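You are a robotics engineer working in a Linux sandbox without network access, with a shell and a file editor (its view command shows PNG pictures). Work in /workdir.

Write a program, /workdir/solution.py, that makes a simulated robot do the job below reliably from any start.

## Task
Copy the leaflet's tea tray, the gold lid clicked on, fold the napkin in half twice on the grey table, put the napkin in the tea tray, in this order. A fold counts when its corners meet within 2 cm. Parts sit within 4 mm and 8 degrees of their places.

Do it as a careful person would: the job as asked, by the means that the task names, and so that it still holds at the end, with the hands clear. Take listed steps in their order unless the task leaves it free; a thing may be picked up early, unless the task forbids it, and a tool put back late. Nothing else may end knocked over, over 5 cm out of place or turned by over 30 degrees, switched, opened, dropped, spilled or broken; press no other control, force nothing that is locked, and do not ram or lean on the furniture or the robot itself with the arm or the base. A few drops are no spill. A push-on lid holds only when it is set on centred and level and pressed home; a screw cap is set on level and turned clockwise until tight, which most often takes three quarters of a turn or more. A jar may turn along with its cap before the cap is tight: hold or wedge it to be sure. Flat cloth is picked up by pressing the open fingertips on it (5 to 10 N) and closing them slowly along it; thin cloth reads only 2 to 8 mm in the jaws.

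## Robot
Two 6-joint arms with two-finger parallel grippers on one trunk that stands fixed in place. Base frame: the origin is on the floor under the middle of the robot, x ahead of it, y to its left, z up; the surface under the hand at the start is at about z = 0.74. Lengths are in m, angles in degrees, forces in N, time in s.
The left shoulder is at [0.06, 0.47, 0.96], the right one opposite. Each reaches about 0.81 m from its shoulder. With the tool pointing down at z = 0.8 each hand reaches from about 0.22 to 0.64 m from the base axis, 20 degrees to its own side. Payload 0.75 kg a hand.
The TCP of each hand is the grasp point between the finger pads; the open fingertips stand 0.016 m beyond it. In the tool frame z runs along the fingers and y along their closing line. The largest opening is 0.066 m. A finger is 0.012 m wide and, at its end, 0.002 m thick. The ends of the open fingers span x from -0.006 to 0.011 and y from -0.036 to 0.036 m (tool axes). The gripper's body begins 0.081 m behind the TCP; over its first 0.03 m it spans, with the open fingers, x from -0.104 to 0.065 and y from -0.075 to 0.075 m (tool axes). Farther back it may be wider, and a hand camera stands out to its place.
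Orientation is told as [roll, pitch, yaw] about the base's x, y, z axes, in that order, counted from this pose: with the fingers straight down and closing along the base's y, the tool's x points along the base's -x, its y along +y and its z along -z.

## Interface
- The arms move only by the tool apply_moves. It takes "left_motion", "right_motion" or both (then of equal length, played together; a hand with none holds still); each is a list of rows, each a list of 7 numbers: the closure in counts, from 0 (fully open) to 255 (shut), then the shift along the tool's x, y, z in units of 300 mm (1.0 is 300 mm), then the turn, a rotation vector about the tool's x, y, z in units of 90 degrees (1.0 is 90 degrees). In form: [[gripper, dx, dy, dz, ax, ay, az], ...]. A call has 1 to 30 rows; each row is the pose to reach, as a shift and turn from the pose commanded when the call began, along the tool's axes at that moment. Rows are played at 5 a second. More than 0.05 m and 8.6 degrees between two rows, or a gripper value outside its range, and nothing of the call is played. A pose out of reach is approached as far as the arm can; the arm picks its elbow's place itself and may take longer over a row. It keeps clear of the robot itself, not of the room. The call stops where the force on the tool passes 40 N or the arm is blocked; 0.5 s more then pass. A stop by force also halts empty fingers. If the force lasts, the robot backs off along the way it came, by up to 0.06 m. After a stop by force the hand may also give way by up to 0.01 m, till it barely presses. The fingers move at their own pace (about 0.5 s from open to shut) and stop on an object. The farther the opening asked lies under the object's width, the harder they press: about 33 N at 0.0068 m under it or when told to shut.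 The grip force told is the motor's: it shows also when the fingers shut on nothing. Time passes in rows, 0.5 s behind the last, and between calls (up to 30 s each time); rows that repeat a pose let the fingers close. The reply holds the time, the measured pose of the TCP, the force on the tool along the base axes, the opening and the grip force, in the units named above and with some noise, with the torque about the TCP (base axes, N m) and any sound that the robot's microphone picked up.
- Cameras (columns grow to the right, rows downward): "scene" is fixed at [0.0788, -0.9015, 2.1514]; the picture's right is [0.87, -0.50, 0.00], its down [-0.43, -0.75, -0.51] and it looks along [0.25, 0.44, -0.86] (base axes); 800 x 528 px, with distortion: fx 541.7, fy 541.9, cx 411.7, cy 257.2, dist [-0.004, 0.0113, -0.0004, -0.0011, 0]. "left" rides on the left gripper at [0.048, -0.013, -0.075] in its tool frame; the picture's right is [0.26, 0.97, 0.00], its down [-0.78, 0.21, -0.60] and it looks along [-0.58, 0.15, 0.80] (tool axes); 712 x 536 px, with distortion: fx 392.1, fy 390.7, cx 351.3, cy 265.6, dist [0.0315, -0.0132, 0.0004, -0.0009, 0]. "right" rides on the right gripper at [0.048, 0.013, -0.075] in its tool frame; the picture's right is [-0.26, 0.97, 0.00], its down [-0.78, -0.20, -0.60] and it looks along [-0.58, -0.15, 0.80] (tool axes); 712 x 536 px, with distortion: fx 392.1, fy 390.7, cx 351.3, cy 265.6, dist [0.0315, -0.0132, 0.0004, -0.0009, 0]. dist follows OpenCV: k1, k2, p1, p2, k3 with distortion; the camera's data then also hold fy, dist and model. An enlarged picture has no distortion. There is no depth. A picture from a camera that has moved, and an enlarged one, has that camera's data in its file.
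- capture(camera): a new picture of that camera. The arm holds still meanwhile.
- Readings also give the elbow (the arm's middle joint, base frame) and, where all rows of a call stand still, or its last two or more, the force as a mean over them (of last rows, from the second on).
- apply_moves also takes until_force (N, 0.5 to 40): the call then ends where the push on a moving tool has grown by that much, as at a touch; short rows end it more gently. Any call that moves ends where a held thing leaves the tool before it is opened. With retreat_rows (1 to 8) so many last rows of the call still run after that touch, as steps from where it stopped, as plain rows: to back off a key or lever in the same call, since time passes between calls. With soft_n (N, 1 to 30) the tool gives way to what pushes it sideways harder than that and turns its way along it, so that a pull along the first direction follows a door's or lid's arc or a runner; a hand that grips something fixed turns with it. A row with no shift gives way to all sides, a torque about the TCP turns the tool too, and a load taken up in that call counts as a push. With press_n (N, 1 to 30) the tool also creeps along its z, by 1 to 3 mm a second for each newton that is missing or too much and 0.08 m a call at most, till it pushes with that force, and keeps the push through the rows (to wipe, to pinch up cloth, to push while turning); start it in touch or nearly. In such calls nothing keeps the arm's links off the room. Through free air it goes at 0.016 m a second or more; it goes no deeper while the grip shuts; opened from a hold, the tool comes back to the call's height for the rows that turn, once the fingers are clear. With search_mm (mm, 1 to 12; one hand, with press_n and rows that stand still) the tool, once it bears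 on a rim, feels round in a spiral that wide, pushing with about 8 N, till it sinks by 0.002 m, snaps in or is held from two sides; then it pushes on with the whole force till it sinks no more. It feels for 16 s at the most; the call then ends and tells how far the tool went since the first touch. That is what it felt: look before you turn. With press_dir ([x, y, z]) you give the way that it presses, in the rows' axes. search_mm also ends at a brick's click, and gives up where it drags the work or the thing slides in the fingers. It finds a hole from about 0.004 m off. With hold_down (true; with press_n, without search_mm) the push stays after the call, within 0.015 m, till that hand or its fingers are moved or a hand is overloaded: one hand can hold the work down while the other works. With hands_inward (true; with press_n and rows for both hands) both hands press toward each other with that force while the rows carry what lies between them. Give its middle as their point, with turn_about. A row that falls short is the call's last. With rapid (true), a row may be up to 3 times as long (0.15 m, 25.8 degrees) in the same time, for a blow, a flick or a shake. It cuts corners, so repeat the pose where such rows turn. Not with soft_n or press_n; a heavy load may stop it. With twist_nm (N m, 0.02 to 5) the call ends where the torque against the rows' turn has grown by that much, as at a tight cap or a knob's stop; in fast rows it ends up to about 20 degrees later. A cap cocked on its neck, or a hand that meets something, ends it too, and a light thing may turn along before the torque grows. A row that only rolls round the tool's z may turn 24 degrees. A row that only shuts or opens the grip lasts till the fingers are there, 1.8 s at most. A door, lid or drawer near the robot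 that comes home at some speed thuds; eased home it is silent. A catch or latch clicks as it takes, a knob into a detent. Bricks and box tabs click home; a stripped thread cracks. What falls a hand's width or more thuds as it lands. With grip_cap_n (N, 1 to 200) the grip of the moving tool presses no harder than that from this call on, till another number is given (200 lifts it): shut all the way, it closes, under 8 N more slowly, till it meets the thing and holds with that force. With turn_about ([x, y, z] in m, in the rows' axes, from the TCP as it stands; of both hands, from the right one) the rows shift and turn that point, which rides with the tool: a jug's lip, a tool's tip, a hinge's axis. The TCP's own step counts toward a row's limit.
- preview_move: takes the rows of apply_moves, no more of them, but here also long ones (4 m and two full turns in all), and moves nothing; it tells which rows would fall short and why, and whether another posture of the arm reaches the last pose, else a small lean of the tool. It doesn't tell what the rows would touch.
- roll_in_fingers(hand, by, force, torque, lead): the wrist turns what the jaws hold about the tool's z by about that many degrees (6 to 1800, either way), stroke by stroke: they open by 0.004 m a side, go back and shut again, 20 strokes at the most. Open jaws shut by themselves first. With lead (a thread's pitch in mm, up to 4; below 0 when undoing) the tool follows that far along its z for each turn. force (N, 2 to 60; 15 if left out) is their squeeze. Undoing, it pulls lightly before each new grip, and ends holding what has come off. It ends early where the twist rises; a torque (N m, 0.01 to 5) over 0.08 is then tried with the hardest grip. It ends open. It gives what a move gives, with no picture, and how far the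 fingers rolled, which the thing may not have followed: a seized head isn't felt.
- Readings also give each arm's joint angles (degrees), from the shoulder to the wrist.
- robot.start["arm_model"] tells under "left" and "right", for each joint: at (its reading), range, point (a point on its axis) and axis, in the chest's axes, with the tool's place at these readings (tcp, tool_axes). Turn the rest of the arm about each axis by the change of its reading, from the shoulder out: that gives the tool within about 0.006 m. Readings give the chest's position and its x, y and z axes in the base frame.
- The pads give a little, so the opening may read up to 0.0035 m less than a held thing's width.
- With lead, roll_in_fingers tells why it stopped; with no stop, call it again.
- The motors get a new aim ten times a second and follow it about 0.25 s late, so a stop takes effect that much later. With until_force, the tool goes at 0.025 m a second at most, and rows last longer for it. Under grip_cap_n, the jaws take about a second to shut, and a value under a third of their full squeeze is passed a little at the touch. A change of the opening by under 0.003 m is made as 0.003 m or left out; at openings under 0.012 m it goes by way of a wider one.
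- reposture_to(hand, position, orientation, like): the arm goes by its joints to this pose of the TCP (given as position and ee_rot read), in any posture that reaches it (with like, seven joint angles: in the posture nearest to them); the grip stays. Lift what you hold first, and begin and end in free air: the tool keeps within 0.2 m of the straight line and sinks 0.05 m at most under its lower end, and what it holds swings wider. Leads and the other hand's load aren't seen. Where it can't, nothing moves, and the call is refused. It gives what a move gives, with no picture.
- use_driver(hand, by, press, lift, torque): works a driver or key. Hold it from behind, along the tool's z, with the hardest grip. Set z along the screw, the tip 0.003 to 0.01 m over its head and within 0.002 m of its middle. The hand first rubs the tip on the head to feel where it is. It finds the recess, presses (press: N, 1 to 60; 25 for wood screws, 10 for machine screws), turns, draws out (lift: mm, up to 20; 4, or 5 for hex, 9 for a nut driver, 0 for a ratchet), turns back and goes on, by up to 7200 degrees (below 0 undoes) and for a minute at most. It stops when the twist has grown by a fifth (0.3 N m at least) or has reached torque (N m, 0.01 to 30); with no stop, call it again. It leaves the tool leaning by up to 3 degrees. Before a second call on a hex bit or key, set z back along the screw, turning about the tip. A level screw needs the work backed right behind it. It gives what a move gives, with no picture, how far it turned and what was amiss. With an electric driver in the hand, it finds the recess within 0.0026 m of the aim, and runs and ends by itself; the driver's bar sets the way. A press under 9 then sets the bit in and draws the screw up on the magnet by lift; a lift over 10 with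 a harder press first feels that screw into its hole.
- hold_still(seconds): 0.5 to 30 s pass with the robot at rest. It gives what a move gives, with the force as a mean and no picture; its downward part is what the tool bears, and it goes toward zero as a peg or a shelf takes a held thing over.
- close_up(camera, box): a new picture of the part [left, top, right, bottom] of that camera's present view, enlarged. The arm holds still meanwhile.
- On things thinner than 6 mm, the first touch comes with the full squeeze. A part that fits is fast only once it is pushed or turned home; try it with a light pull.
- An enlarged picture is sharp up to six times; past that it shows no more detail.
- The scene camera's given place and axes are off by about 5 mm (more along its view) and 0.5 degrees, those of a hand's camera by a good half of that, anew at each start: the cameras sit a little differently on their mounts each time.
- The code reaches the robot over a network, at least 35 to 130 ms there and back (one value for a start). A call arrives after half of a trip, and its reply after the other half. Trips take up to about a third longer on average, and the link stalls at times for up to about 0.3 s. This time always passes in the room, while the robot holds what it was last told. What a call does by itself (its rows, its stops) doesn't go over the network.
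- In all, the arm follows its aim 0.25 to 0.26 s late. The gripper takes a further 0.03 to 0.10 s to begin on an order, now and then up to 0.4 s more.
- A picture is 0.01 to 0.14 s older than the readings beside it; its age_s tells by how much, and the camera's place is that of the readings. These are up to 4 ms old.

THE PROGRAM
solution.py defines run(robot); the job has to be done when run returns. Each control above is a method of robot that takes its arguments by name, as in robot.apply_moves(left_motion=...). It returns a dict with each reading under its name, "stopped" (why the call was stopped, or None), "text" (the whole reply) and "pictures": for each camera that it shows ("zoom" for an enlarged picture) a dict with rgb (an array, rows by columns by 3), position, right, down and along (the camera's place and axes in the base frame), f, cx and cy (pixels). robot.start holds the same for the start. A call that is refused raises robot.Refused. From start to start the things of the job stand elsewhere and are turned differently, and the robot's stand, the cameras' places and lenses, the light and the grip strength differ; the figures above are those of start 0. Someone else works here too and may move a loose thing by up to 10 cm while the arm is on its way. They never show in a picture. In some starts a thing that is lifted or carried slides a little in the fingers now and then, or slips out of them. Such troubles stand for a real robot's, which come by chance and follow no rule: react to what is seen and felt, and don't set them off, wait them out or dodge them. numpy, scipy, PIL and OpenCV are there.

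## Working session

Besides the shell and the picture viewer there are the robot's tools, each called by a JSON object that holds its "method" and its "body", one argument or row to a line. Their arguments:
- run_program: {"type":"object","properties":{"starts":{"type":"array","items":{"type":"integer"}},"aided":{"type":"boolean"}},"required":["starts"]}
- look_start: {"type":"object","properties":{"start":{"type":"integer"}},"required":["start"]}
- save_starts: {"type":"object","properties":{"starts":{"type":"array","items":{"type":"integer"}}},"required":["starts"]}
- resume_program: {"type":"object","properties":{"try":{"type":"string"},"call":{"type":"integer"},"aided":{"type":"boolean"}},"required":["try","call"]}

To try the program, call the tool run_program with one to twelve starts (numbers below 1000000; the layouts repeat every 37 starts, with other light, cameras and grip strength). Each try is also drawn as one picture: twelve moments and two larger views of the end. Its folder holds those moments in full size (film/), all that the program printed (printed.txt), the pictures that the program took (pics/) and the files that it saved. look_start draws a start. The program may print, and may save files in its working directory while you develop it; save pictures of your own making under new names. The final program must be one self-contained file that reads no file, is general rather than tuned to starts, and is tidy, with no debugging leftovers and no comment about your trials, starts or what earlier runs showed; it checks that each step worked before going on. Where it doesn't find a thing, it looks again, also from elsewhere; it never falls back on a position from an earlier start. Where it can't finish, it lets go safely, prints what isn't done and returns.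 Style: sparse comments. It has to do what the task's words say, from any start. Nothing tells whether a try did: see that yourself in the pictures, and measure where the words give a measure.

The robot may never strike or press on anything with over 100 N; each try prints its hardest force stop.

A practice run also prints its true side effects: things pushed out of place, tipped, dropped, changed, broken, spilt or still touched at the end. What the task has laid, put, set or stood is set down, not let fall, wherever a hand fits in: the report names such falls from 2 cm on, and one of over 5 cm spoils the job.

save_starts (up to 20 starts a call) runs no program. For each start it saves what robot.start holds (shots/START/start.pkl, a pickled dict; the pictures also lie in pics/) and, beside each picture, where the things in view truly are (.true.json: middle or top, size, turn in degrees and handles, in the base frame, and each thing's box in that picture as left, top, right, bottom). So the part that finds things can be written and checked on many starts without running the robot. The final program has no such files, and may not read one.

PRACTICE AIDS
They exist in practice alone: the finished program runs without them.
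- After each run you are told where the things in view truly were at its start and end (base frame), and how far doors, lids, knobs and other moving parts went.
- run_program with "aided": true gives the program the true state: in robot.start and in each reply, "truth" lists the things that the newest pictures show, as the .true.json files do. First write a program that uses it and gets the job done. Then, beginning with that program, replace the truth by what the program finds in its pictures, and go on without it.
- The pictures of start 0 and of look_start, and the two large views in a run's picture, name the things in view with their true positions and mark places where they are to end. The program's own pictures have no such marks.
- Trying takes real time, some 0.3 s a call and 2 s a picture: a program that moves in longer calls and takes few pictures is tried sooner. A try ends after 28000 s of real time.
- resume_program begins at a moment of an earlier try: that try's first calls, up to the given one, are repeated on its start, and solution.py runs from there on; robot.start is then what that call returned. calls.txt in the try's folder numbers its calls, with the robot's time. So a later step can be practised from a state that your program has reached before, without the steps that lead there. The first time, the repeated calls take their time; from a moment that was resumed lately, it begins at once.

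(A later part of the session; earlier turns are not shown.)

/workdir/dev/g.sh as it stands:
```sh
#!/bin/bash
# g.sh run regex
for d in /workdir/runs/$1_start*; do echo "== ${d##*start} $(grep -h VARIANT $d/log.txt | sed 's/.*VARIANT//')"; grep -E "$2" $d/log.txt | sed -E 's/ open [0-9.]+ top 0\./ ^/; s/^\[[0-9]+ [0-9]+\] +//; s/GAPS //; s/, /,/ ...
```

```bash
cd /workdir && dev/g.sh 043 "VARIANT|FOLD 1|inset|2 hang0|2 laid|FOLD 2|PINCH 3|3 lifted|IN TRAY|RUBBED|END GAPS|SHORT|STOP" 150
```

```text
== 12  (12, 0, 30, 0, 5)
VARIANT (12,0,30,0,5)
FOLD 1 [[4,-6,0],[6,-7,0],[-10,-343,0],[-8,-344,0]] ^755
inset 10.2 12.6
call 58 STOPPED stopped in row 7 (left hand): the held thing left the tool; the commanded pose is now the measured one
2 hang0 [[10,-3,-4],[7,4,-6],[16,-37,4],[13,-30,2]] ^948
2 laid [[15,2,0],[-5,9,1],[31,-26,-1],[11,-19,0]] ^773
FOLD 2 [[16,2,0],[-5,9,1],[36,-23,-1],[15,-16,0]] ^774
PINCH 3 0.0023 inner moved [ 4.7 -1.3]
3 lifted [[15,10,0],[-3,8,1],[34,-11,-1],[16,-13,0]] ^81
IN TRAY [[12,18,-7],[-3,-10,1],[31,22,-21],[16,-6,-13]] ^772
RUBBED [[10,11,-12],[-3,-9,0],[31,13,-17],[18,-7,-5]] ^771
END [[11,12,-15],[-4,-9,0],[31,14,-19],[16,-7,-4]] ^771
== 123  (16, 0, 10, 18, 8)
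VARIANT (16,0,10,18,8)
FOLD 1 [[3,-7,-1],[5,-8,0],[-9,-343,-1],[-7,-344,0]] ^754
inset 15 16.2
2 hang0 [[25,10,0],[12,-5,0],[33,-78,0],[20,-93,0]] ^942
2 laid [[49,5,-4],[40,-2,0],[18,-88,-4],[9,-95,0]] ^786
FOLD 2 [[50,4,-4],[40,-2,0],[18,-90,-4],[8,-96,0]] ^782
PINCH 3 0.0017 inner moved [2.5 0.6]
3 lifted [[57,12,-5],[40,6,0],[29,-81,-5],[12,-87,0]] ^791
IN TRAY [[51,37,-4],[40,41,0],[25,-3,-4],[14,1,0]] ^789
RUBBED [[49,39,-6],[39,41,0],[25,-1,-6],[15,1,0]] ^789
END [[50,39,-4],[39,41,0],[25,-2,-4],[14,0,0]] ^789
== 160  (12, -2, 30, 0, 3)
VARIANT (12,-2,30,0,3)
FOLD 1 [[2,-7,-1],[5,-7,0],[-8,-344,-1],[-5,-344,0]] ^754
inset 10.2 11.4
call 56 STOPPED stopped in row 8 (left hand): the held thing left the tool; the commanded pose is now the measured one
2 hang0 [[12,-2,-3],[-2,1,-4],[10,-35,1],[-4,-32,0]] ^946
2 laid [[16,1,1],[0,9,0],[14,-9,0],[-2,-1,-1]] ^769
FOLD 2 [[16,2,1],[0,9,0],[14,-9,0],[-2,-2,-1]] ^773
PINCH 3 0.0079 inner moved [5.1 1.3]
3 lifted [[26,20,1],[-1,8,0],[25,10,0],[-2,-2,-1]] ^785
IN TRAY [[29,32,1],[1,4,0],[27,26,0],[-1,-2,-1]] ^773
RUBBED [[35,20,14],[4,6,2],[23,14,0],[-8,0,-12]] ^769
END [[32,21,1],[2,3,0],[26,15,0],[-4,-3,-1]] ^771
== 197  (12, -2, 10, 12, 3)
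VARIANT (12,-2,10,12,3)
FOLD 1 [[2,-8,-1],[6,-8,0],[-5,-344,-1],[-1,-344,0]] ^755
inset 9.4 11.8
2 hang0 [[15,-16,-3],[2,5,-6],[15,-26,2],[2,-5,-1]] ^948
2 laid [[8,1,0],[-7,8,1],[30,-8,-1],[15,-1,0]] ^792
FOLD 2 [[9,1,0],[-4,11,1],[28,-12,-1],[15,-2,0]] ^779
PINCH 3 0.0065 inner moved [4.5 1.1]
3 lifted [[16,20,0],[-5,10,0],[35,10,0],[14,0,0]] ^791
IN TRAY [[12,24,-5],[-6,5,1],[28,23,-21],[10,4,-15]] ^779
RUBBED [[7,9,-7],[-5,7,0],[25,4,-15],[13,2,-8]] ^778
END [[10,12,-8],[-5,7,1],[27,7,-16],[12,2,-7]] ^777
== 234  (16, -2, 30, 0, 5)
VARIANT (16,-2,30,0,5)
FOLD 1 [[45,7,0],[8,9,0],[7,-344,0],[-30,-342,0]] ^757
inset 14.6 10.6
2 hang0 [[104,39,-27],[173,0,-30],[11,-30,3],[80,-69,0]] ^947
2 laid [[116,49,0],[193,45,0],[18,-37,0],[95,-41,0]] ^785
FOLD 2 [[117,52,0],[193,45,0],[19,-35,0],[95,-42,0]] ^785
PINCH 3 0.0098 inner moved [4.7 1.9]
3 lifted [[121,61,0],[193,46,0],[19,-28,0],[91,-43,0]] ^795
IN TRAY [[76,92,0],[201,107,12],[24,-8,0],[149,7,12]] ^784
RUBBED [[36,63,-7],[203,109,12],[9,-26,-7],[176,20,12]] ^784
END [[45,68,-3],[204,110,12],[12,-24,-3],[171,18,12]] ^784
== 271  (16, -2, 10, 18, 5)
VARIANT (16,-2,10,18,5)
FOLD 1 [[4,-8,-1],[9,-7,0],[-5,-344,-1],[0,-343,0]] ^755
inset 15.8 18.2
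2 hang0 [[5,-2,4],[-7,-1,0],[7,-58,6],[-5,-57,2]] ^942
2 laid [[9,-2,0],[-2,8,0],[9,-55,0],[-2,-45,0]] ^772
FOLD 2 [[10,-2,0],[-3,10,0],[11,-58,0],[-2,-46,0]] ^774
PINCH 3 0.0025 inner moved [ 6.7 -0.7]
3 lifted [[9,0,-1],[-1,10,1],[0,-43,-3],[-10,-33,-1]] ^802
IN TRAY [[11,1,-1],[1,18,0],[-6,-25,-1],[-16,-8,0]] ^783
END [[11,1,-1],[1,18,0],[-6,-25,-1],[-16,-8,0]] ^783
== 308  (12, 2, 30, 0, 8)
VARIANT (12,2,30,0,8)
FOLD 1 [[4,-8,-1],[7,-8,0],[-3,-344,-1],[0,-344,0]] ^755
inset 9 8.6
2 hang0 [[-11,-6,11],[14,0,-20],[-21,-23,31],[4,-17,0]] ^95
2 laid [[-12,-17,0],[24,90,0],[-20,-110,0],[16,-3,0]] ^774
FOLD 2 [[-12,-17,0],[22,90,0],[-19,-110,0],[15,-3,0]] ^772
PINCH 3 0.0022 inner moved [ 6.  -1.1]
3 lifted [[9,10,-1],[7,94,-1],[18,-83,0],[16,1,0]] ^802
IN TRAY [[6,10,-7],[-6,26,0],[20,-14,-7],[8,2,0]] ^777
RUBBED [[6,9,1],[-6,26,1],[18,-16,-1],[6,1,-1]] ^777
END [[7,10,-1],[-6,26,1],[20,-15,-2],[7,1,0]] ^777
== 345  (12, 2, 10, 18, 8)
VARIANT (12,2,10,18,8)
FOLD 1 [[3,-8,-1],[4,-8,-1],[-17,-343,0],[-16,-343,0]] ^755
inset 10.6 11.8
2 hang0 [[8,0,-2],[0,2,-5],[11,-28,3],[3,-26,0]] ^943
2 laid [[11,-1,-1],[4,13,0],[13,-14,-1],[6,0,0]] ^772
FOLD 2 [[12,-1,-1],[6,16,0],[11,-18,-1],[5,-1,0]] ^766
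PINCH 3 0.0056 inner moved [4.4 0.9]
3 lifted [[14,5,-1],[7,15,0],[11,-8,-1],[4,2,0]] ^811
IN TRAY [[14,3,-2],[8,14,0],[8,-6,-2],[2,5,0]] ^783
END [[14,3,-2],[8,14,0],[8,-6,-2],[2,5,0]] ^783
== 382  (16, 2, 30, 0, 3)
VARIANT (16,2,30,0,3)
FOLD 1 [[4,-7,-1],[6,-8,0],[-18,-343,-1],[-16,-344,0]] ^754
inset 15.4 17.4
2 hang0 [[1,0,-3],[13,4,-23],[0,-44,13],[12,-40,-7]] ^949
2 laid [[4,1,0],[-1,79,0],[19,-77,0],[14,1,0]] ^778
FOLD 2 [[5,1,0],[-1,79,0],[21,-76,0],[15,2,0]] ^771
PINCH 3 0.0048 inner moved [ 5.9 -2.3]
3 lifted [[11,18,-1],[-3,77,0],[29,-55,-1],[15,4,0]] ^787
IN TRAY [[19,31,0],[23,46,0],[8,-13,0],[12,2,0]] ^782
RUBBED [[20,23,-1],[24,39,0],[-1,-17,-1],[3,-1,0]] ^785
END [[19,24,0],[25,40,0],[4,-17,0],[10,-1,0]] ^781
== 419  (16, 2, 10, 12, 3)
VARIANT (16,2,10,12,3)
FOLD 1 [[44,7,0],[9,9,0],[10,-344,0],[-25,-342,0]] ^758
inset 15.4 13.4
2 hang0 [[108,10,-53],[57,5,-28],[27,-18,-21],[-24,-23,4]] ^949
2 laid [[118,58,0],[62,36,0],[38,14,0],[-18,-8,0]] ^776
FOLD 2 [[120,59,0],[63,36,0],[40,14,0],[-17,-9,0]] ^77
PINCH 3 0.0062 inner moved [4.8 1.7]
3 lifted [[116,98,0],[57,50,0],[45,40,0],[-14,-8,0]] ^791
IN TRAY [[109,104,-19],[58,49,0],[37,51,-19],[-14,-4,0]] ^773
RUBBED [[85,62,0],[45,36,0],[28,20,0],[-12,-6,0]] ^773
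END [[99,75,0],[52,41,0],[35,29,0],[-12,-5,0]] ^774
== 49  (12, 0, 10, 12, 5)
VARIANT (12,0,10,12,5)
FOLD 1 [[6,-8,0],[5,-7,0],[-17,-344,0],[-18,-343,0]] ^755
inset 11 12.6
2 hang0 [[14,0,-4],[3,8,-9],[8,-33,5],[-3,-25,0]] ^945
2 laid [[17,2,0],[3,16,0],[13,-16,0],[-1,-2,0]] ^772
FOLD 2 [[18,2,0],[4,17,0],[13,-17,0],[-1,-2,0]] ^766
PINCH 3 0.0022 inner moved [ 5.9 -2. ]
3 lifted [[20,15,0],[2,18,0],[17,-4,0],[-1,-1,0]] ^805
IN TRAY [[16,25,-17],[-3,10,0],[18,14,-18],[-1,-1,-1]] ^784
RUBBED [[20,17,-3],[-2,12,0],[14,2,-14],[-8,-3,-11]] ^783
END [[16,18,-11],[-3,12,0],[15,3,-14],[-4,-3,-3]] ^784
== 86  (16, 0, 30, 0, 8)
VARIANT (16,0,30,0,8)
FOLD 1 [[5,-7,-1],[7,-8,0],[-11,-343,-1],[-9,-344,0]] ^755
inset 15.4 17.4
call 55 STOPPED stopped in row 7 (left hand): the held thing left the tool; the commanded pose is now the measured one
2 hang0 [[6,-1,0],[72,-19,0],[-39,-77,0],[27,-95,0]] ^942
2 laid [[32,11,1],[76,-15,0],[-47,-66,-13],[-3,-92,-14]] ^782
FOLD 2 [[32,11,0],[76,-15,0],[-48,-67,-11],[-4,-93,-11]] ^782
call 84 SHORT right hand out of reach,approached as far as the arm can: row 3 (row 3: joint 2 at its end (1 is at the shoulder); short by 0.004 m and 
call 85 SHORT right hand out of reach,approached as far as the arm can: row 3 (row 3: joint 2 at its end (1 is at the shoulder); short by 0.01 m and 1
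call 86 SHORT right hand out of reach,approached as far as the arm can: row 1 (row 1: joint 2 at its end (1 is at the shoulder); short by 0.004 m and 
call 87 SHORT right hand out of reach,approached as far as the arm can: row 2 (row 2: joint 2 at its end (1 is at the shoulder); short by 0.01 m and 1
call 88 SHORT right hand out of reach,approached as far as the arm can: row 1 (row 1: joint 2 at its end (1 is at the shoulder); short by 0.004 m and 
call 89 SHORT right hand out of reach,approached as far as the arm can: row 2 (row 2: joint 2 at its end (1 is at the shoulder); short by 0.011 m and 
call 90 SHORT right hand out of reach,approached as far as the arm can: row 1 (row 1: joint 2 at its end (1 is at the shoulder); short by 0.005 m and 
call 91 STOPPED stopped in row 3 (right hand): the force on the tool passed its limit at 44 N (the readings are from after the stop); the commanded po
call 91 SHORT right hand out of reach,approached as far as the arm can: row 2 (row 2: joint 2 at its end (1 is at the shoulder); short by 0.008 m and 
call 92 SHORT right hand out of reach,approached as far as the arm can: row 5 (row 5: joint 2 at its end (1 is at the shoulder); short by 0.004 m and 
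call 93 SHORT right hand out of reach,approached as far as the arm can: row 3 (row 3: joint 2 at its end (1 is at the shoulder); short by 0.01 m and 1
PINCH 3 0.0184 inner moved [-3.3 -0.2]
3 lifted [[34,11,10],[73,-8,0],[-46,-69,-11],[-7,-88,-21]] ^78
IN TRAY [[34,11,10],[73,-8,0],[-46,-69,-11],[-7,-88,-21]] ^78
RUBBED [[34,11,10],[73,-8,0],[-46,-69,-11],[-7,-88,-21]] ^78
END [[34,11,10],[73,-8,0],[-46,-69,-11],[-7,-88,-21]] ^78
```

```bash
cd /workdir && python dev/pt.py dev/n086.jpg 3 660 - 043 12,197,49,160,345,271 "FOLD 2" 1 r && cat dev/pt.py | head -40
```

```text
6
import sys,pickle,re,subprocess
# pt.py out cols width crop RUN starts "from-tag" count [cams]: the pictures from the log line with that tag on
out,cols,w,crop,run,starts,tag,count=sys.argv[1:9]; cams=sys.argv[9] if len(sys.argv)>9 else 'lrz'; spec=[]
for s in starts.split(','):
    n=[int(l[1:].split()[0]) for l in open(f'/workdir/runs/{run}_start{s}/log.txt') if re.search(tag,l)]
    if not n: continue
    L=pickle.load(open(f'/workdir/runs/{run}_start{s}/log.pkl','rb'))
    ns=[d['n'] for name,kw,d,l in L if name in('capture','close_up') and d.get('n',0)>=n[0] and any(c[0] in cams for c in d['pictures'])][:int(count)]
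    spec.append(f'{run}_{s}:'+','.join(map(str,ns)))
subprocess.run(['python','/workdir/dev/pk.py',out,cols,w,crop]+spec)
```

View /workdir/dev/n086.jpg

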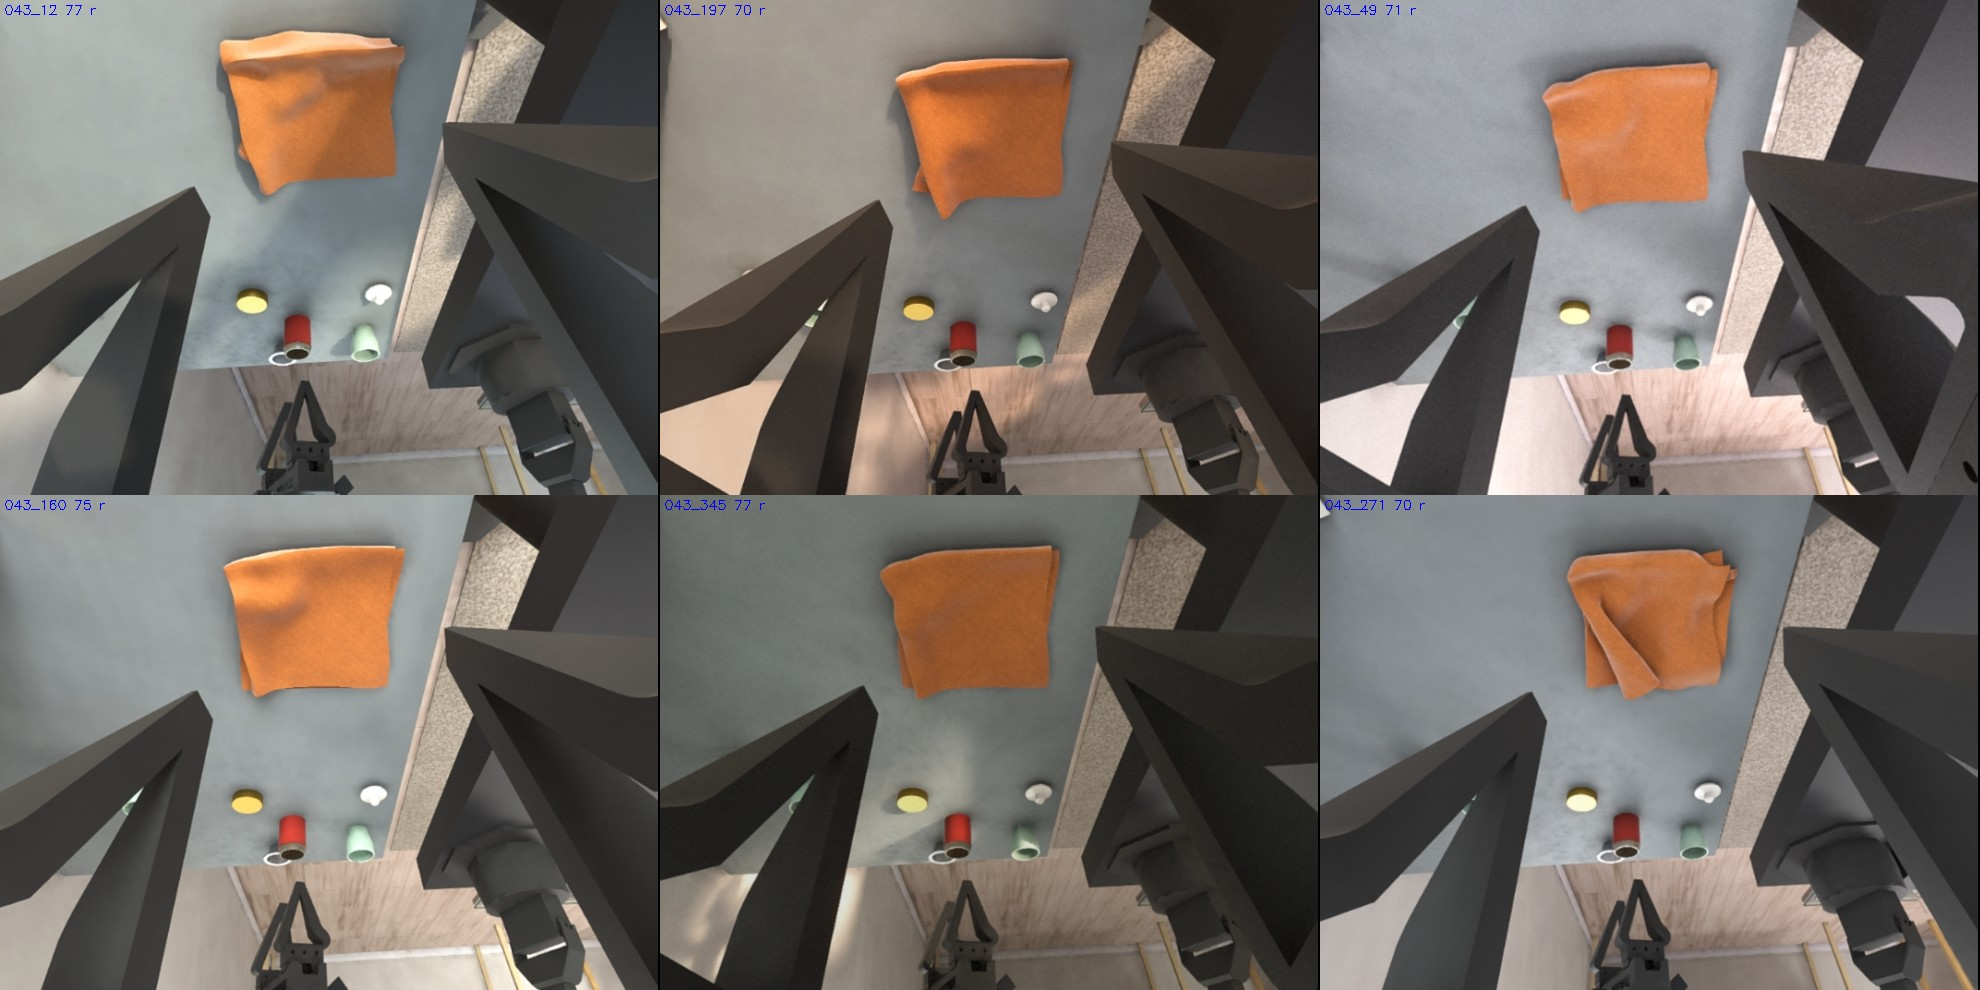

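```bash
cd /workdir && python dev/pt.py dev/n087.jpg 4 500 - 043 12,197,49,160,345,271 "2 pinched" 4 rz
```

```text
24
```

View /workdir/dev/n087.jpg

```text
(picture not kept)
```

```bash
cd /workdir && ls -tr dev/t_*.py | tr '\n' ' '; echo; for r in 033 034 035 036 037 038 039 040 041; do f=$(ls -d runs/${r}_start* | head -1); echo "=== $r"; grep -nE "V.update|row ?=|stops = \[pose|def lay|sign|lay\(" $f/solution.py | tail -7 | cut -c1-260; done; dev/g.sh 043 "tilts|  open" 120 | head -30
```

```text
dev/t_ctl.py dev/t_cl.py dev/t_data.py dev/t_tray.py dev/t_pinch.py dev/t_fold.py dev/t_mid.py dev/t_e.py dev/t_u.py dev/t_m.py dev/t_m1.py dev/t_n.py dev/t_p.py dev/t_q.py dev/t_r.py dev/t_s.py dev/t_t.py dev/t_v.py dev/t_w.py dev/t_x.py dev/t_y.py dev/t_z.py dev/t_a2.py dev/t_b2.py dev/t_c2.py dev/t_d2.py dev/t_e2.py dev/t_f2.py dev/t_g2.py dev/t_h2.py dev/t_i2.py dev/t_j2.py 
=== 033
1671:        s=np.sign(off[a]); want=base[a]+s*side*n
1678:    w=unit(low[arms[1]]-low[arms[0]])*np.sign(off[arms[1]]); m=(low[arms[0]]+low[arms[1]])/2
1707:    def lay(self, crease, y, way_x, hang, leans, tilt, last=0.014):
1717:        stops = [pose(np.interp(s, run, way[:, 0]), np.interp(s, run, way[:, 1]), tilt * max(1.5 * s / run[-1] - .5, 0)) for s in marks]
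1765:    V.update(door=door,x=[.020,.025][k%2],lean=22 if door else [26,38][k//2%2],inset=.010 if door else .003,delta=.004 if door else -.004,last=['toward','away'][k//4%2 if not door else k%2]); LOG('VARIANT',V)
1769:    pose=N.lay(.48 if door else .497,.078,1,hang,{L:14,R:14},8); L.look(); GAPS('1 laid')
1785:        pose=N.lay(.34 if way<0 else .48,.03,way,.15,leans,tilt,.018); mid=np.array([.415,.03])
=== 034
1637:    info={a:'d %d z %d roll %.1f'%(1000*(tips(a)[:2]-E[a])@d,1000*tips(a)[2],np.degrees(np.arcsin(a.pose()[1][2,1]*np.sign(a.pose()[1][:,1]@D)))) for a in arms}
1658:        play({a:[a.aim] for a in arms})
1663:def zlay(robot,N,arms,off,AX,O,d,g,tag,side=.02):
1671:        s=np.sign(off[a]); want=base[a]+s*side*n
1678:    w=unit(low[arms[1]]-low[arms[0]])*np.sign(off[arms[1]]); m=(low[arms[0]]+low[arms[1]])/2
1688:        stops = [pose(np.interp(s, run, way[:, 0]), np.interp(s, run, way[:, 1])) for s in marks]
1758:    V.update(F=7,slack=.006,press=k%2,deep=[.003,.007][k//2%2],**[dict(e=.0015,op=.045),dict(e=.005,op=.054),dict(e=.002,op=.062)][k%3]); LOG('VARIANT',V)
=== 035
1599:        play({a:[a.aim] for a in arms})
1637:    info={a:'d %d z %d roll %.1f'%(1000*(tips(a)[:2]-E[a])@d,1000*tips(a)[2],np.degrees(np.arcsin(a.pose()[1][2,1]*np.sign(a.pose()[1][:,1]@D)))) for a in arms}
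1658:        play({a:[a.aim] for a in arms})
1663:def zlay(robot,N,arms,off,AX,O,d,g,tag,side=.02):
1671:        s=np.sign(off[a]); want=base[a]+s*side*n
1678:    w=unit(low[arms[1]]-low[arms[0]])*np.sign(off[arms[1]]); m=(low[arms[0]]+low[arms[1]])/2
1764:    V.update(lift=lifts[k%5],op=[.045,.038][k//5],s=.04,hd=0,lean=[26,33][k//5],tilt=[15,8][k//5],deep=[.012,.01,.006,.014,.002][k%5]); LOG('VARIANT',V)
=== 036
=== 037
1658:        play({a:[a.aim] for a in arms})
1663:def zlay(robot,N,arms,off,AX,O,d,g,tag,side=.02):
1671:        s=np.sign(off[a]); want=base[a]+s*side*n
1678:    w=unit(low[arms[1]]-low[arms[0]])*np.sign(off[arms[1]]); m=(low[arms[0]]+low[arms[1]])/2
1705:        stops = [pose(np.interp(s, run, way[:, 0]), np.interp(s, run, way[:, 1]), 8 * max(2 * s / run[-1] - 1, 0)) for s in marks]
1752:        stops = [pose(end + 0.215 - np.interp(s, run, way[:, 0]), np.interp(s, run, way[:, 1])) for s in marks]
1774:    V.update(t1=t1/1000,spin=spin,lean=lean,inset=inset/1000,t2=.001,dl=0); LOG('VARIANT',V)
=== 038
1671:        s=np.sign(off[a]); want=base[a]+s*side*n
1678:    w=unit(low[arms[1]]-low[arms[0]])*np.sign(off[arms[1]]); m=(low[arms[0]]+low[arms[1]])/2
1705:        stops = [pose(np.interp(s, run, way[:, 0]), np.interp(s, run, way[:, 1]), 8 * max(2 * s / run[-1] - 1, 0)) for s in marks]
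1785:        stops = [pose(end + 0.215 - np.interp(s, run, way[:, 0]), np.interp(s, run, way[:, 1])) for s in marks]
1803:            shifts = (start - np.r_[widths[1:], opening]) / 2 + extra * np.sign(start - opening)
1843:            stops = [pose(end + 0.185 - a, h, r)[arm] for a, h, r in way]
1861:    V.update(s=s/1000,lean=lean,inset=inset/1000,t2=t2/1000,tilt1=tilt1/1000,mode=mode,extra=extra/1000); LOG('VARIANT',V)
=== 039
1671:        s=np.sign(off[a]); want=base[a]+s*side*n
1678:    w=unit(low[arms[1]]-low[arms[0]])*np.sign(off[arms[1]]); m=(low[arms[0]]+low[arms[1]])/2
1705:        stops = [pose(np.interp(s, run, way[:, 0]), np.interp(s, run, way[:, 1]), 8 * max(2 * s / run[-1] - 1, 0)) for s in marks]
1775:        stops = [pose(end + 0.215 - np.interp(s, run, way[:, 0]), np.interp(s, run, way[:, 1]), 20) for s in marks]
1798:            shifts = (start - np.r_[widths[1:], opening]) / 2 + extra * np.sign(start - opening)
1837:            stops = [pose(end + 0.185 - a, h, r)[arm] for a, h, r in way]
1854:    V.update(li=li/1000,ll=ll,end=end/1000,ext=ext/1000,h=h/1000,t2=t2/1000); LOG('VARIANT',list(V.values())); V.update(tilt1=0,mode='low',extra=.006); V['in']=.003
=== 040
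1672:        s=np.sign(off[a]); want=base[a]+s*side*n
1679:    w=unit(low[arms[1]]-low[arms[0]])*np.sign(off[arms[1]]); m=(low[arms[0]]+low[arms[1]])/2
1706:        stops = [pose(np.interp(s, run, way[:, 0]), np.interp(s, run, way[:, 1]), 8 * max(2 * s / run[-1] - 1, 0)) for s in marks]
1777:        stops = [pose(end + 0.215 - np.interp(s, run, way[:, 0]), np.interp(s, run, way[:, 1]), 20) for s in marks]
1800:            shifts = (start - np.r_[widths[1:], opening]) / 2 + extra * np.sign(start - opening)
1849:    row=[(3.5,3,42,2,0,(15,30)),(4.5,3,30,2,0,(15,30)),(5.5,3,42,2,-20,(15,30)),(3.5,4,30,6,0,(0,10)),(4.5,4,42,6,0,(0,10)),(5.5,4,42,2,0,(0,10)),(3.5,3,50,2,0,(0,10)),(4.5,3,30,2,-20,(0,10)),(5.5,3,30,2,0,(0,10)),(3.5,4,42,2,-20,(0,10)),(4.5,4,42,2,0,(-1
1850:    V.update(zip(('in','t2','depth','extra','off'),np.array(row[:5])/1000)); V.update(rolls=row[5],tilt1=0,ll=18,end=.01,ext=0,h=.016); LOG('VARIANT',row)
=== 041
1672:        s=np.sign(off[a]); want=base[a]+s*side*n
1679:    w=unit(low[arms[1]]-low[arms[0]])*np.sign(off[arms[1]]); m=(low[arms[0]]+low[arms[1]])/2
1706:        stops = [pose(np.interp(s, run, way[:, 0]), np.interp(s, run, way[:, 1]), 8 * max(2 * s / run[-1] - 1, 0)) for s in marks]
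1778:        stops = [pose(end + 0.215 - np.interp(s, run, way[:, 0]), np.interp(s, run, way[:, 1]), 20) for s in marks]
1801:            shifts = (start - np.r_[widths[1:], opening]) / 2 + extra * np.sign(start - opening)
1881:    row=[(1.5,2,1,5,30,0),(4.5,2,1,9,30,0),(7.5,2,0,5,40,0),(1.5,3,0,9,40,0),(4.5,3,1,5,30,15),(7.5,3,1,9,30,15),(3,2,0,5,30,-15),(6,2,0,9,30,-15),(3,3,1,5,40,15),(6,3,1,9,40,15),(3,1,0,13,30,0),(6,1,1,13,30,15)][k]
1882:    V.update(dl=row[0]/1000,dr=row[1]/1000,pin=row[2],F=row[3],H=row[4]/1000,rolls=(row[5],row[5]+10),tilt1=0,ll=18,end=.01,ext=0,h=.016,t2=.003,depth=.03,extra=.003,off=0); V['in']=.004; LOG('VARIANT',row)
== 12  (12, 0, 30, 0, 5)
open [0.007,0.0043] [[2.6,0.2],[3.4,1.6]]
open [0.0017,0.0023] [0,0]
tilts [0,49] [10,29]
open 0.0023
== 123  (16, 0, 10, 18, 8)
open [0.0018,0] [[0.1,0.1],[3.7,2.1]]
open [0.0018,0] [0,0]
tilts [0,49] [10,10]
open 0.0017
== 160  (12, -2, 30, 0, 3)
open [0.0018,0.005] [[0.9,-1.3],[2,3.6]]
open [0.0018,0.0025] [0,0]
tilts [0,48] [10,29]
open 0.0029
== 197  (12, -2, 10, 12, 3)
open [0.0065,0.0025] [[1,-1.6],[2.5,2.9]]
open [0.0015,0.0022] [0,0]
tilts [0,49] [10,10]
open 0.0022
== 234  (16, -2, 30, 0, 5)
open [0.0019,0.0055] [[-1.1,-2.2],[2.7,2]]
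open [0.0019,0.0017] [0,0]
tilts [0,49] [10,29]
open 0.0098
== 271  (16, -2, 10, 18, 5)
open [0.0067,0.0042] [[0.1,-1],[1.9,5.5]]
open [0.0017,0.002] [0,0]
tilts [0,49] [10,10]
open 0.0025ls: cannot access 'runs/036_start*': No such file or directory
grep: /solution.py: No such file or directory
```

```bash
cd /workdir && cat src/c_arm.py
```

```text
def hand_points(opening):
    """Points on the outside of the fingers, the camera and the gripper's body, in the tool frame."""
    points = []
    for s in (0, 0.006, 0.012, 0.02, 0.03, 0.04, 0.052, 0.065, 0.08):
        for x in np.linspace(-0.0012 - 0.36 * s, 0.0086 + 0.205 * s, 3):
            points += [(x, side * (opening / 2 + y), 0.015 - s) for side in (1, -1) for y in (0.1 * s, 0.0023 + 0.42 * s)]
    points += [(x, y, -0.07) for x in (0.035, 0.05, 0.065) for y in (-0.03, -0.01, 0.01, 0.03)]
    points += [(x, y, -0.081) for x in np.linspace(-0.104, 0.03, 7) for y in np.linspace(-0.075, 0.075, 7)]
    points += [(0.065, y, z) for y in np.linspace(-0.06, 0.06, 5) for z in (-0.081, -0.11, -0.14)]
    return np.array(points)


def body_points(kind):
    a, z = (g.ravel() for g in np.meshgrid(np.linspace(0, 2 * np.pi, 12, endpoint=False), np.linspace(0, kind.height, 4)))
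    return np.c_[kind.radius * np.cos(a), kind.radius * np.sin(a), z]


class Arm:
    """One arm, moved in calibrated coordinates, with its joints' sag and friction fed forward."""

    STILL = np.radians([0.025, 0.025, 0.035, 0.08, 0.08, 0.25])

    def __init__(self, robot, readings, side):
        self.robot, self.readings, self.side = robot, readings, side
        self.shoulder, self.outward = SHOULDER[side], 1 if side == "left" else -1
        s = self.outward
        sight = np.array([[0.256 * s, 0.967, 0], [-0.7755, 0.205 * s, -0.597], [-0.577, 0.153 * s, 0.802]]).T
        self.camera = np.array([0.048, -0.013 * s, -0.075]), turn(turn_vector(sight))
        self.bias = np.zeros(6)
        self.greys, self.grey = [], np.array([145.0, 150.0, 150.0])
        self.grip, self.held = 0.0, None
        self.aim, self.synced = None, False
        self.guess_aim()
        camera, share = View(robot.start["pictures"][side], self).fit_camera()
        if share > 0.6:
            self.camera = camera
        self.first = View(robot.start["pictures"][side], self)
        self.room = cv2.distanceTransform(self.first.clear.astype(np.uint8), cv2.DIST_L2, 3)

    def read(self, name):
        return self.readings[f"{self.side}_{name}"]

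    def joints(self):
        axes = Rotation.from_euler("xyz", self.read("ee_rot"), degrees=True).as_matrix() @ DOWN_AXES
        return inverse(self.side, np.array(self.read("position")), axes)

    def pose(self):
        return forward(self.side, self.joints() + self.bias)

    def bearing(self, place):
        return np.degrees(np.arctan2(place[1] - self.shoulder[1], place[0] - self.shoulder[0]))

    def span(self, place, axes):
        return norm(place - HAND * axes[:, 2] - self.shoulder)

    def reaches(self, place, axes, margin=0.0):
        if self.span(place, axes) > REACH - margin:
            return False
        q = inverse(self.side, place, axes)
        return bool(np.all(q > JOINT_LOW + 8 * margin) and np.all(q < JOINT_HIGH - 8 * margin))

    def drawn_in(self, place, axes):
        """The pose, pulled toward the shoulder if it is out of reach."""
        inward = at(unit((self.shoulder - place + HAND * axes[:, 2])[:2]), 0)
        for _ in range(300):
            if self.span(place, axes) < REACH - 0.001 and inverse(self.side, place, axes)[1] < JOINT_HIGH[1]:
                break
            place = place + 0.001 * inward
        return place, axes

    def tilted(self, tips, axes, toward, margin=0.004):
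        """The fingertips' pose, tilted toward a direction as little as the reach needs."""
        pivot = np.cross(UP, at(toward, 0))
        turned = (turn(pivot * np.radians(angle)) @ axes for angle in sorted(range(-60, 61), key=abs))
        return tips, next((t for t in turned if self.reaches(tips - t @ PINCH, t, margin)), axes)

    def margins(self, pose, points):
        """How far the points would show from the picture's border and the open fingers, at their own distance."""
        eye, axes = compose(pose, self.camera)
        local = (points - eye) @ axes
        spots = local[:, :2] / np.maximum(local[:, 2:], 0.01) * self.first.f + self.first.centre
        columns, rows = np.clip(spots, 0, np.array(self.room.shape[::-1]) - 1).astype(int).T
        return self.room[rows, columns] * norm(local) / self.first.f

    def note(self, reply):
        if "out of reach" in reply["text"]:
            reply["stopped"] = reply["stopped"] or "a pose was out of reach"
        self.readings.update(reply)
        return reply

    def look(self):
        view = View(self.robot.capture(camera=self.side)["pictures"][self.side], self)
        view.note_grey()
        return view

    def guess_aim(self):
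        q = self.joints()
        self.aim, self.synced = q + joint_slack(q)[0], False

    def resync(self):
        """Makes the commanded pose known again; only in free air."""
        if self.synced:
            return
        self.guess_aim()
        place, axes = forward(self.side, self.aim)
        angles = Rotation.from_matrix(axes @ DOWN_AXES).as_euler("xyz", degrees=True)
        try:
            self.note(self.robot.reposture_to(hand=self.side, position=place.tolist(), orientation=angles.tolist(),
                                              like=self.read("joint angles")))
            self.synced = True
        except self.robot.Refused:
            pass

    def line(self, stops, step=0.036, start=None):
        """Poses along straight lines through the stops, one a row, slowing down at each stop."""
        place, axes = start or self.pose()
        poses = []
        for i, (goal, goal_axes) in enumerate(stops):
            rotation = turn_vector(goal_axes @ axes.T)
            count = int(np.ceil(max(norm(goal - place) / step, np.degrees(norm(rotation)) / 6.5) + 1e-6))
            shares = np.arange(1, count + 1) / count
            if norm(goal - place) / count > (0.004 if i == len(stops) - 1 else 0.016):
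                shares = np.r_[0.35 / count, shares[:-1], 1 - 0.4 / count, 1 - 0.1 / count, 1]
            poses += [self.drawn_in(place + s * (goal - place), turn(s * rotation) @ axes) for s in shares]
            place, axes = goal, goal_axes
        return poses

    def aims_for(self, poses, trim=False):
        q = self.joints()
        sag, band = joint_slack(q)
        lead = self.aim - q - sag
        excess = (lead - np.clip(lead, -band, band)) * trim
        aims, anchor, lead = [], q, np.zeros(6)
        for place, axes in poses:
            goal = inverse(self.side, place, axes) - self.bias
            moving = abs(goal - anchor) > self.STILL
            lead = np.where(moving, np.sign(goal - anchor), lead)
            anchor = np.where(moving, goal, anchor)
            sag, band = joint_slack(goal)
            aims.append(goal + sag + band * lead + excess * (excess * lead > 0))
        return aims

    def row_for(self, aim):
        shift, axes = relative(forward(self.side, self.aim), forward(self.side, aim))
        return [self.grip, *(shift / 0.3).tolist(), *(turn_vector(axes) / (np.pi / 2)).tolist()]

    def move(self, *stops, step=0.036, **options):
        return play({self: self.aims_for(self.line(stops, step))}, **options)

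    def settle(self, place, axes, within=0.0007, tries=4):
        for _ in range(tries):
            if norm(self.pose()[0] - place) < within and norm(turn_vector(axes @ self.pose()[1].T)) < 0.012:
                break
            play({self: self.aims_for(self.line([(place, axes)], 0.012), trim=True)})

    def pressing_aim(self, force):
        """The aim at which the fingertips press straight down from where they are, driven by the shoulder alone."""
        q = self.joints()
        points, pivots = joint_axes(self.side, q + self.bias)
        sag, band = joint_slack(q)
        return q + sag - force * np.cross(pivots, self.tips() - points)[:, 2] / STIFFNESS + band * [0, 1, 0, 0, 0, 0]

    def tips(self):
        place, axes = self.pose()
        return place + axes @ PINCH

    def relax(self):
        """Stops pressing on whatever the hand touches."""
        q = self.joints()
        return play({self: [q + joint_slack(q)[0]]})

    def open_to(self, opening):
        self.grip = float(np.clip(255 * (1 - opening / FULL_OPENING), 0, 255))

    def set_opening(self, opening, **options):
        self.open_to(opening)
        return play({self: [self.aim]}, **options)

    def feel(self, rows, **options):
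        """Plays rows under force control, after which the commanded pose is no longer known."""
        reply = self.note(self.robot.apply_moves(**{f"{self.side}_motion": rows}, **options))
        self.guess_aim()
        return reply


def play(plans, **options):
    """Plays joint aims, a row each, for one arm or both."""
    arms = list(plans)
    steps = [np.array([arm.aim for arm in arms])]
    for i in range(max(len(aims) for aims in plans.values())):
        last, aims = steps[-1], np.array([plans[arm][min(i, len(plans[arm]) - 1)] for arm in arms])
        for count in range(1 + int(abs(aims - last).max() / 0.3), 99):
            between = np.linspace(last, aims, count + 1)
            changes = [relative(forward(arm.side, a[k]), forward(arm.side, b[k])) for k, arm in enumerate(arms) for a, b in zip(between, between[1:])]
            if all(norm(shift) < 0.047 and norm(turn_vector(axes)) < 0.14 for shift, axes in changes):
                break
        steps += list(between[1:])
    for begin in range(1, len(steps), 30):
        reply = send({arm: [aims[i] for aims in steps[begin:begin + 30]] for i, arm in enumerate(arms)}, **options)
        if reply["stopped"]:
            break
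    return reply


def send(plans, openings=None, **options):
    """One call with the joint aims as they are, and with an opening for each row if these are given."""
    rows = {f"{arm.side}_motion": [] for arm in plans}
    for arm, aims in plans.items():
        for i, aim in enumerate(aims):
            if openings is not None:
                arm.open_to(openings[i])
            rows[f"{arm.side}_motion"].append(arm.row_for(aim))
    reply = arm.note(arm.robot.apply_moves(**rows, **options))
    for arm, aims in plans.items():
        arm.aim = aims[-1]
        if reply["stopped"]:
            arm.guess_aim()
    return reply


def glide(stops, step):
    """Takes the fingertips of one hand, or of both in step, through stops: {arm: (fingertips, axes)}."""
    now = {arm: (arm.tips(), arm.pose()[1]) for arm in stops[0]}
    poses = {arm: [] for arm in now}
    for stop in stops:
        turns = {arm: turn_vector(stop[arm][1] @ now[arm][1].T) for arm in now}
        count = 1 + int(max(max(norm(stop[arm][0] - now[arm][0]) / step, np.degrees(norm(turns[arm])) / 4) for arm in now))
        shares = np.arange(1, count + 1) / count
        if stop is stops[-1]:
            shares = np.r_[shares[:-1], 1 - 0.4 / count, 1 - 0.1 / count, 1]
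        for arm, (tips, axes) in now.items():
            for share in shares:
                turned = turn(share * turns[arm]) @ axes
                poses[arm].append(arm.drawn_in(tips + share * (stop[arm][0] - tips) - turned @ PINCH, turned))
        now = stop
    return play({arm: arm.aims_for(poses[arm]) for arm in poses})


def press(forces):
    """Presses the fingertips straight down where they touch."""
    aims = {arm: arm.pressing_aim(force) for arm, force in forces.items()}
    return play({arm: [*np.linspace(arm.aim, aim, 4)[1:], aim] for arm, aim in aims.items()})
```

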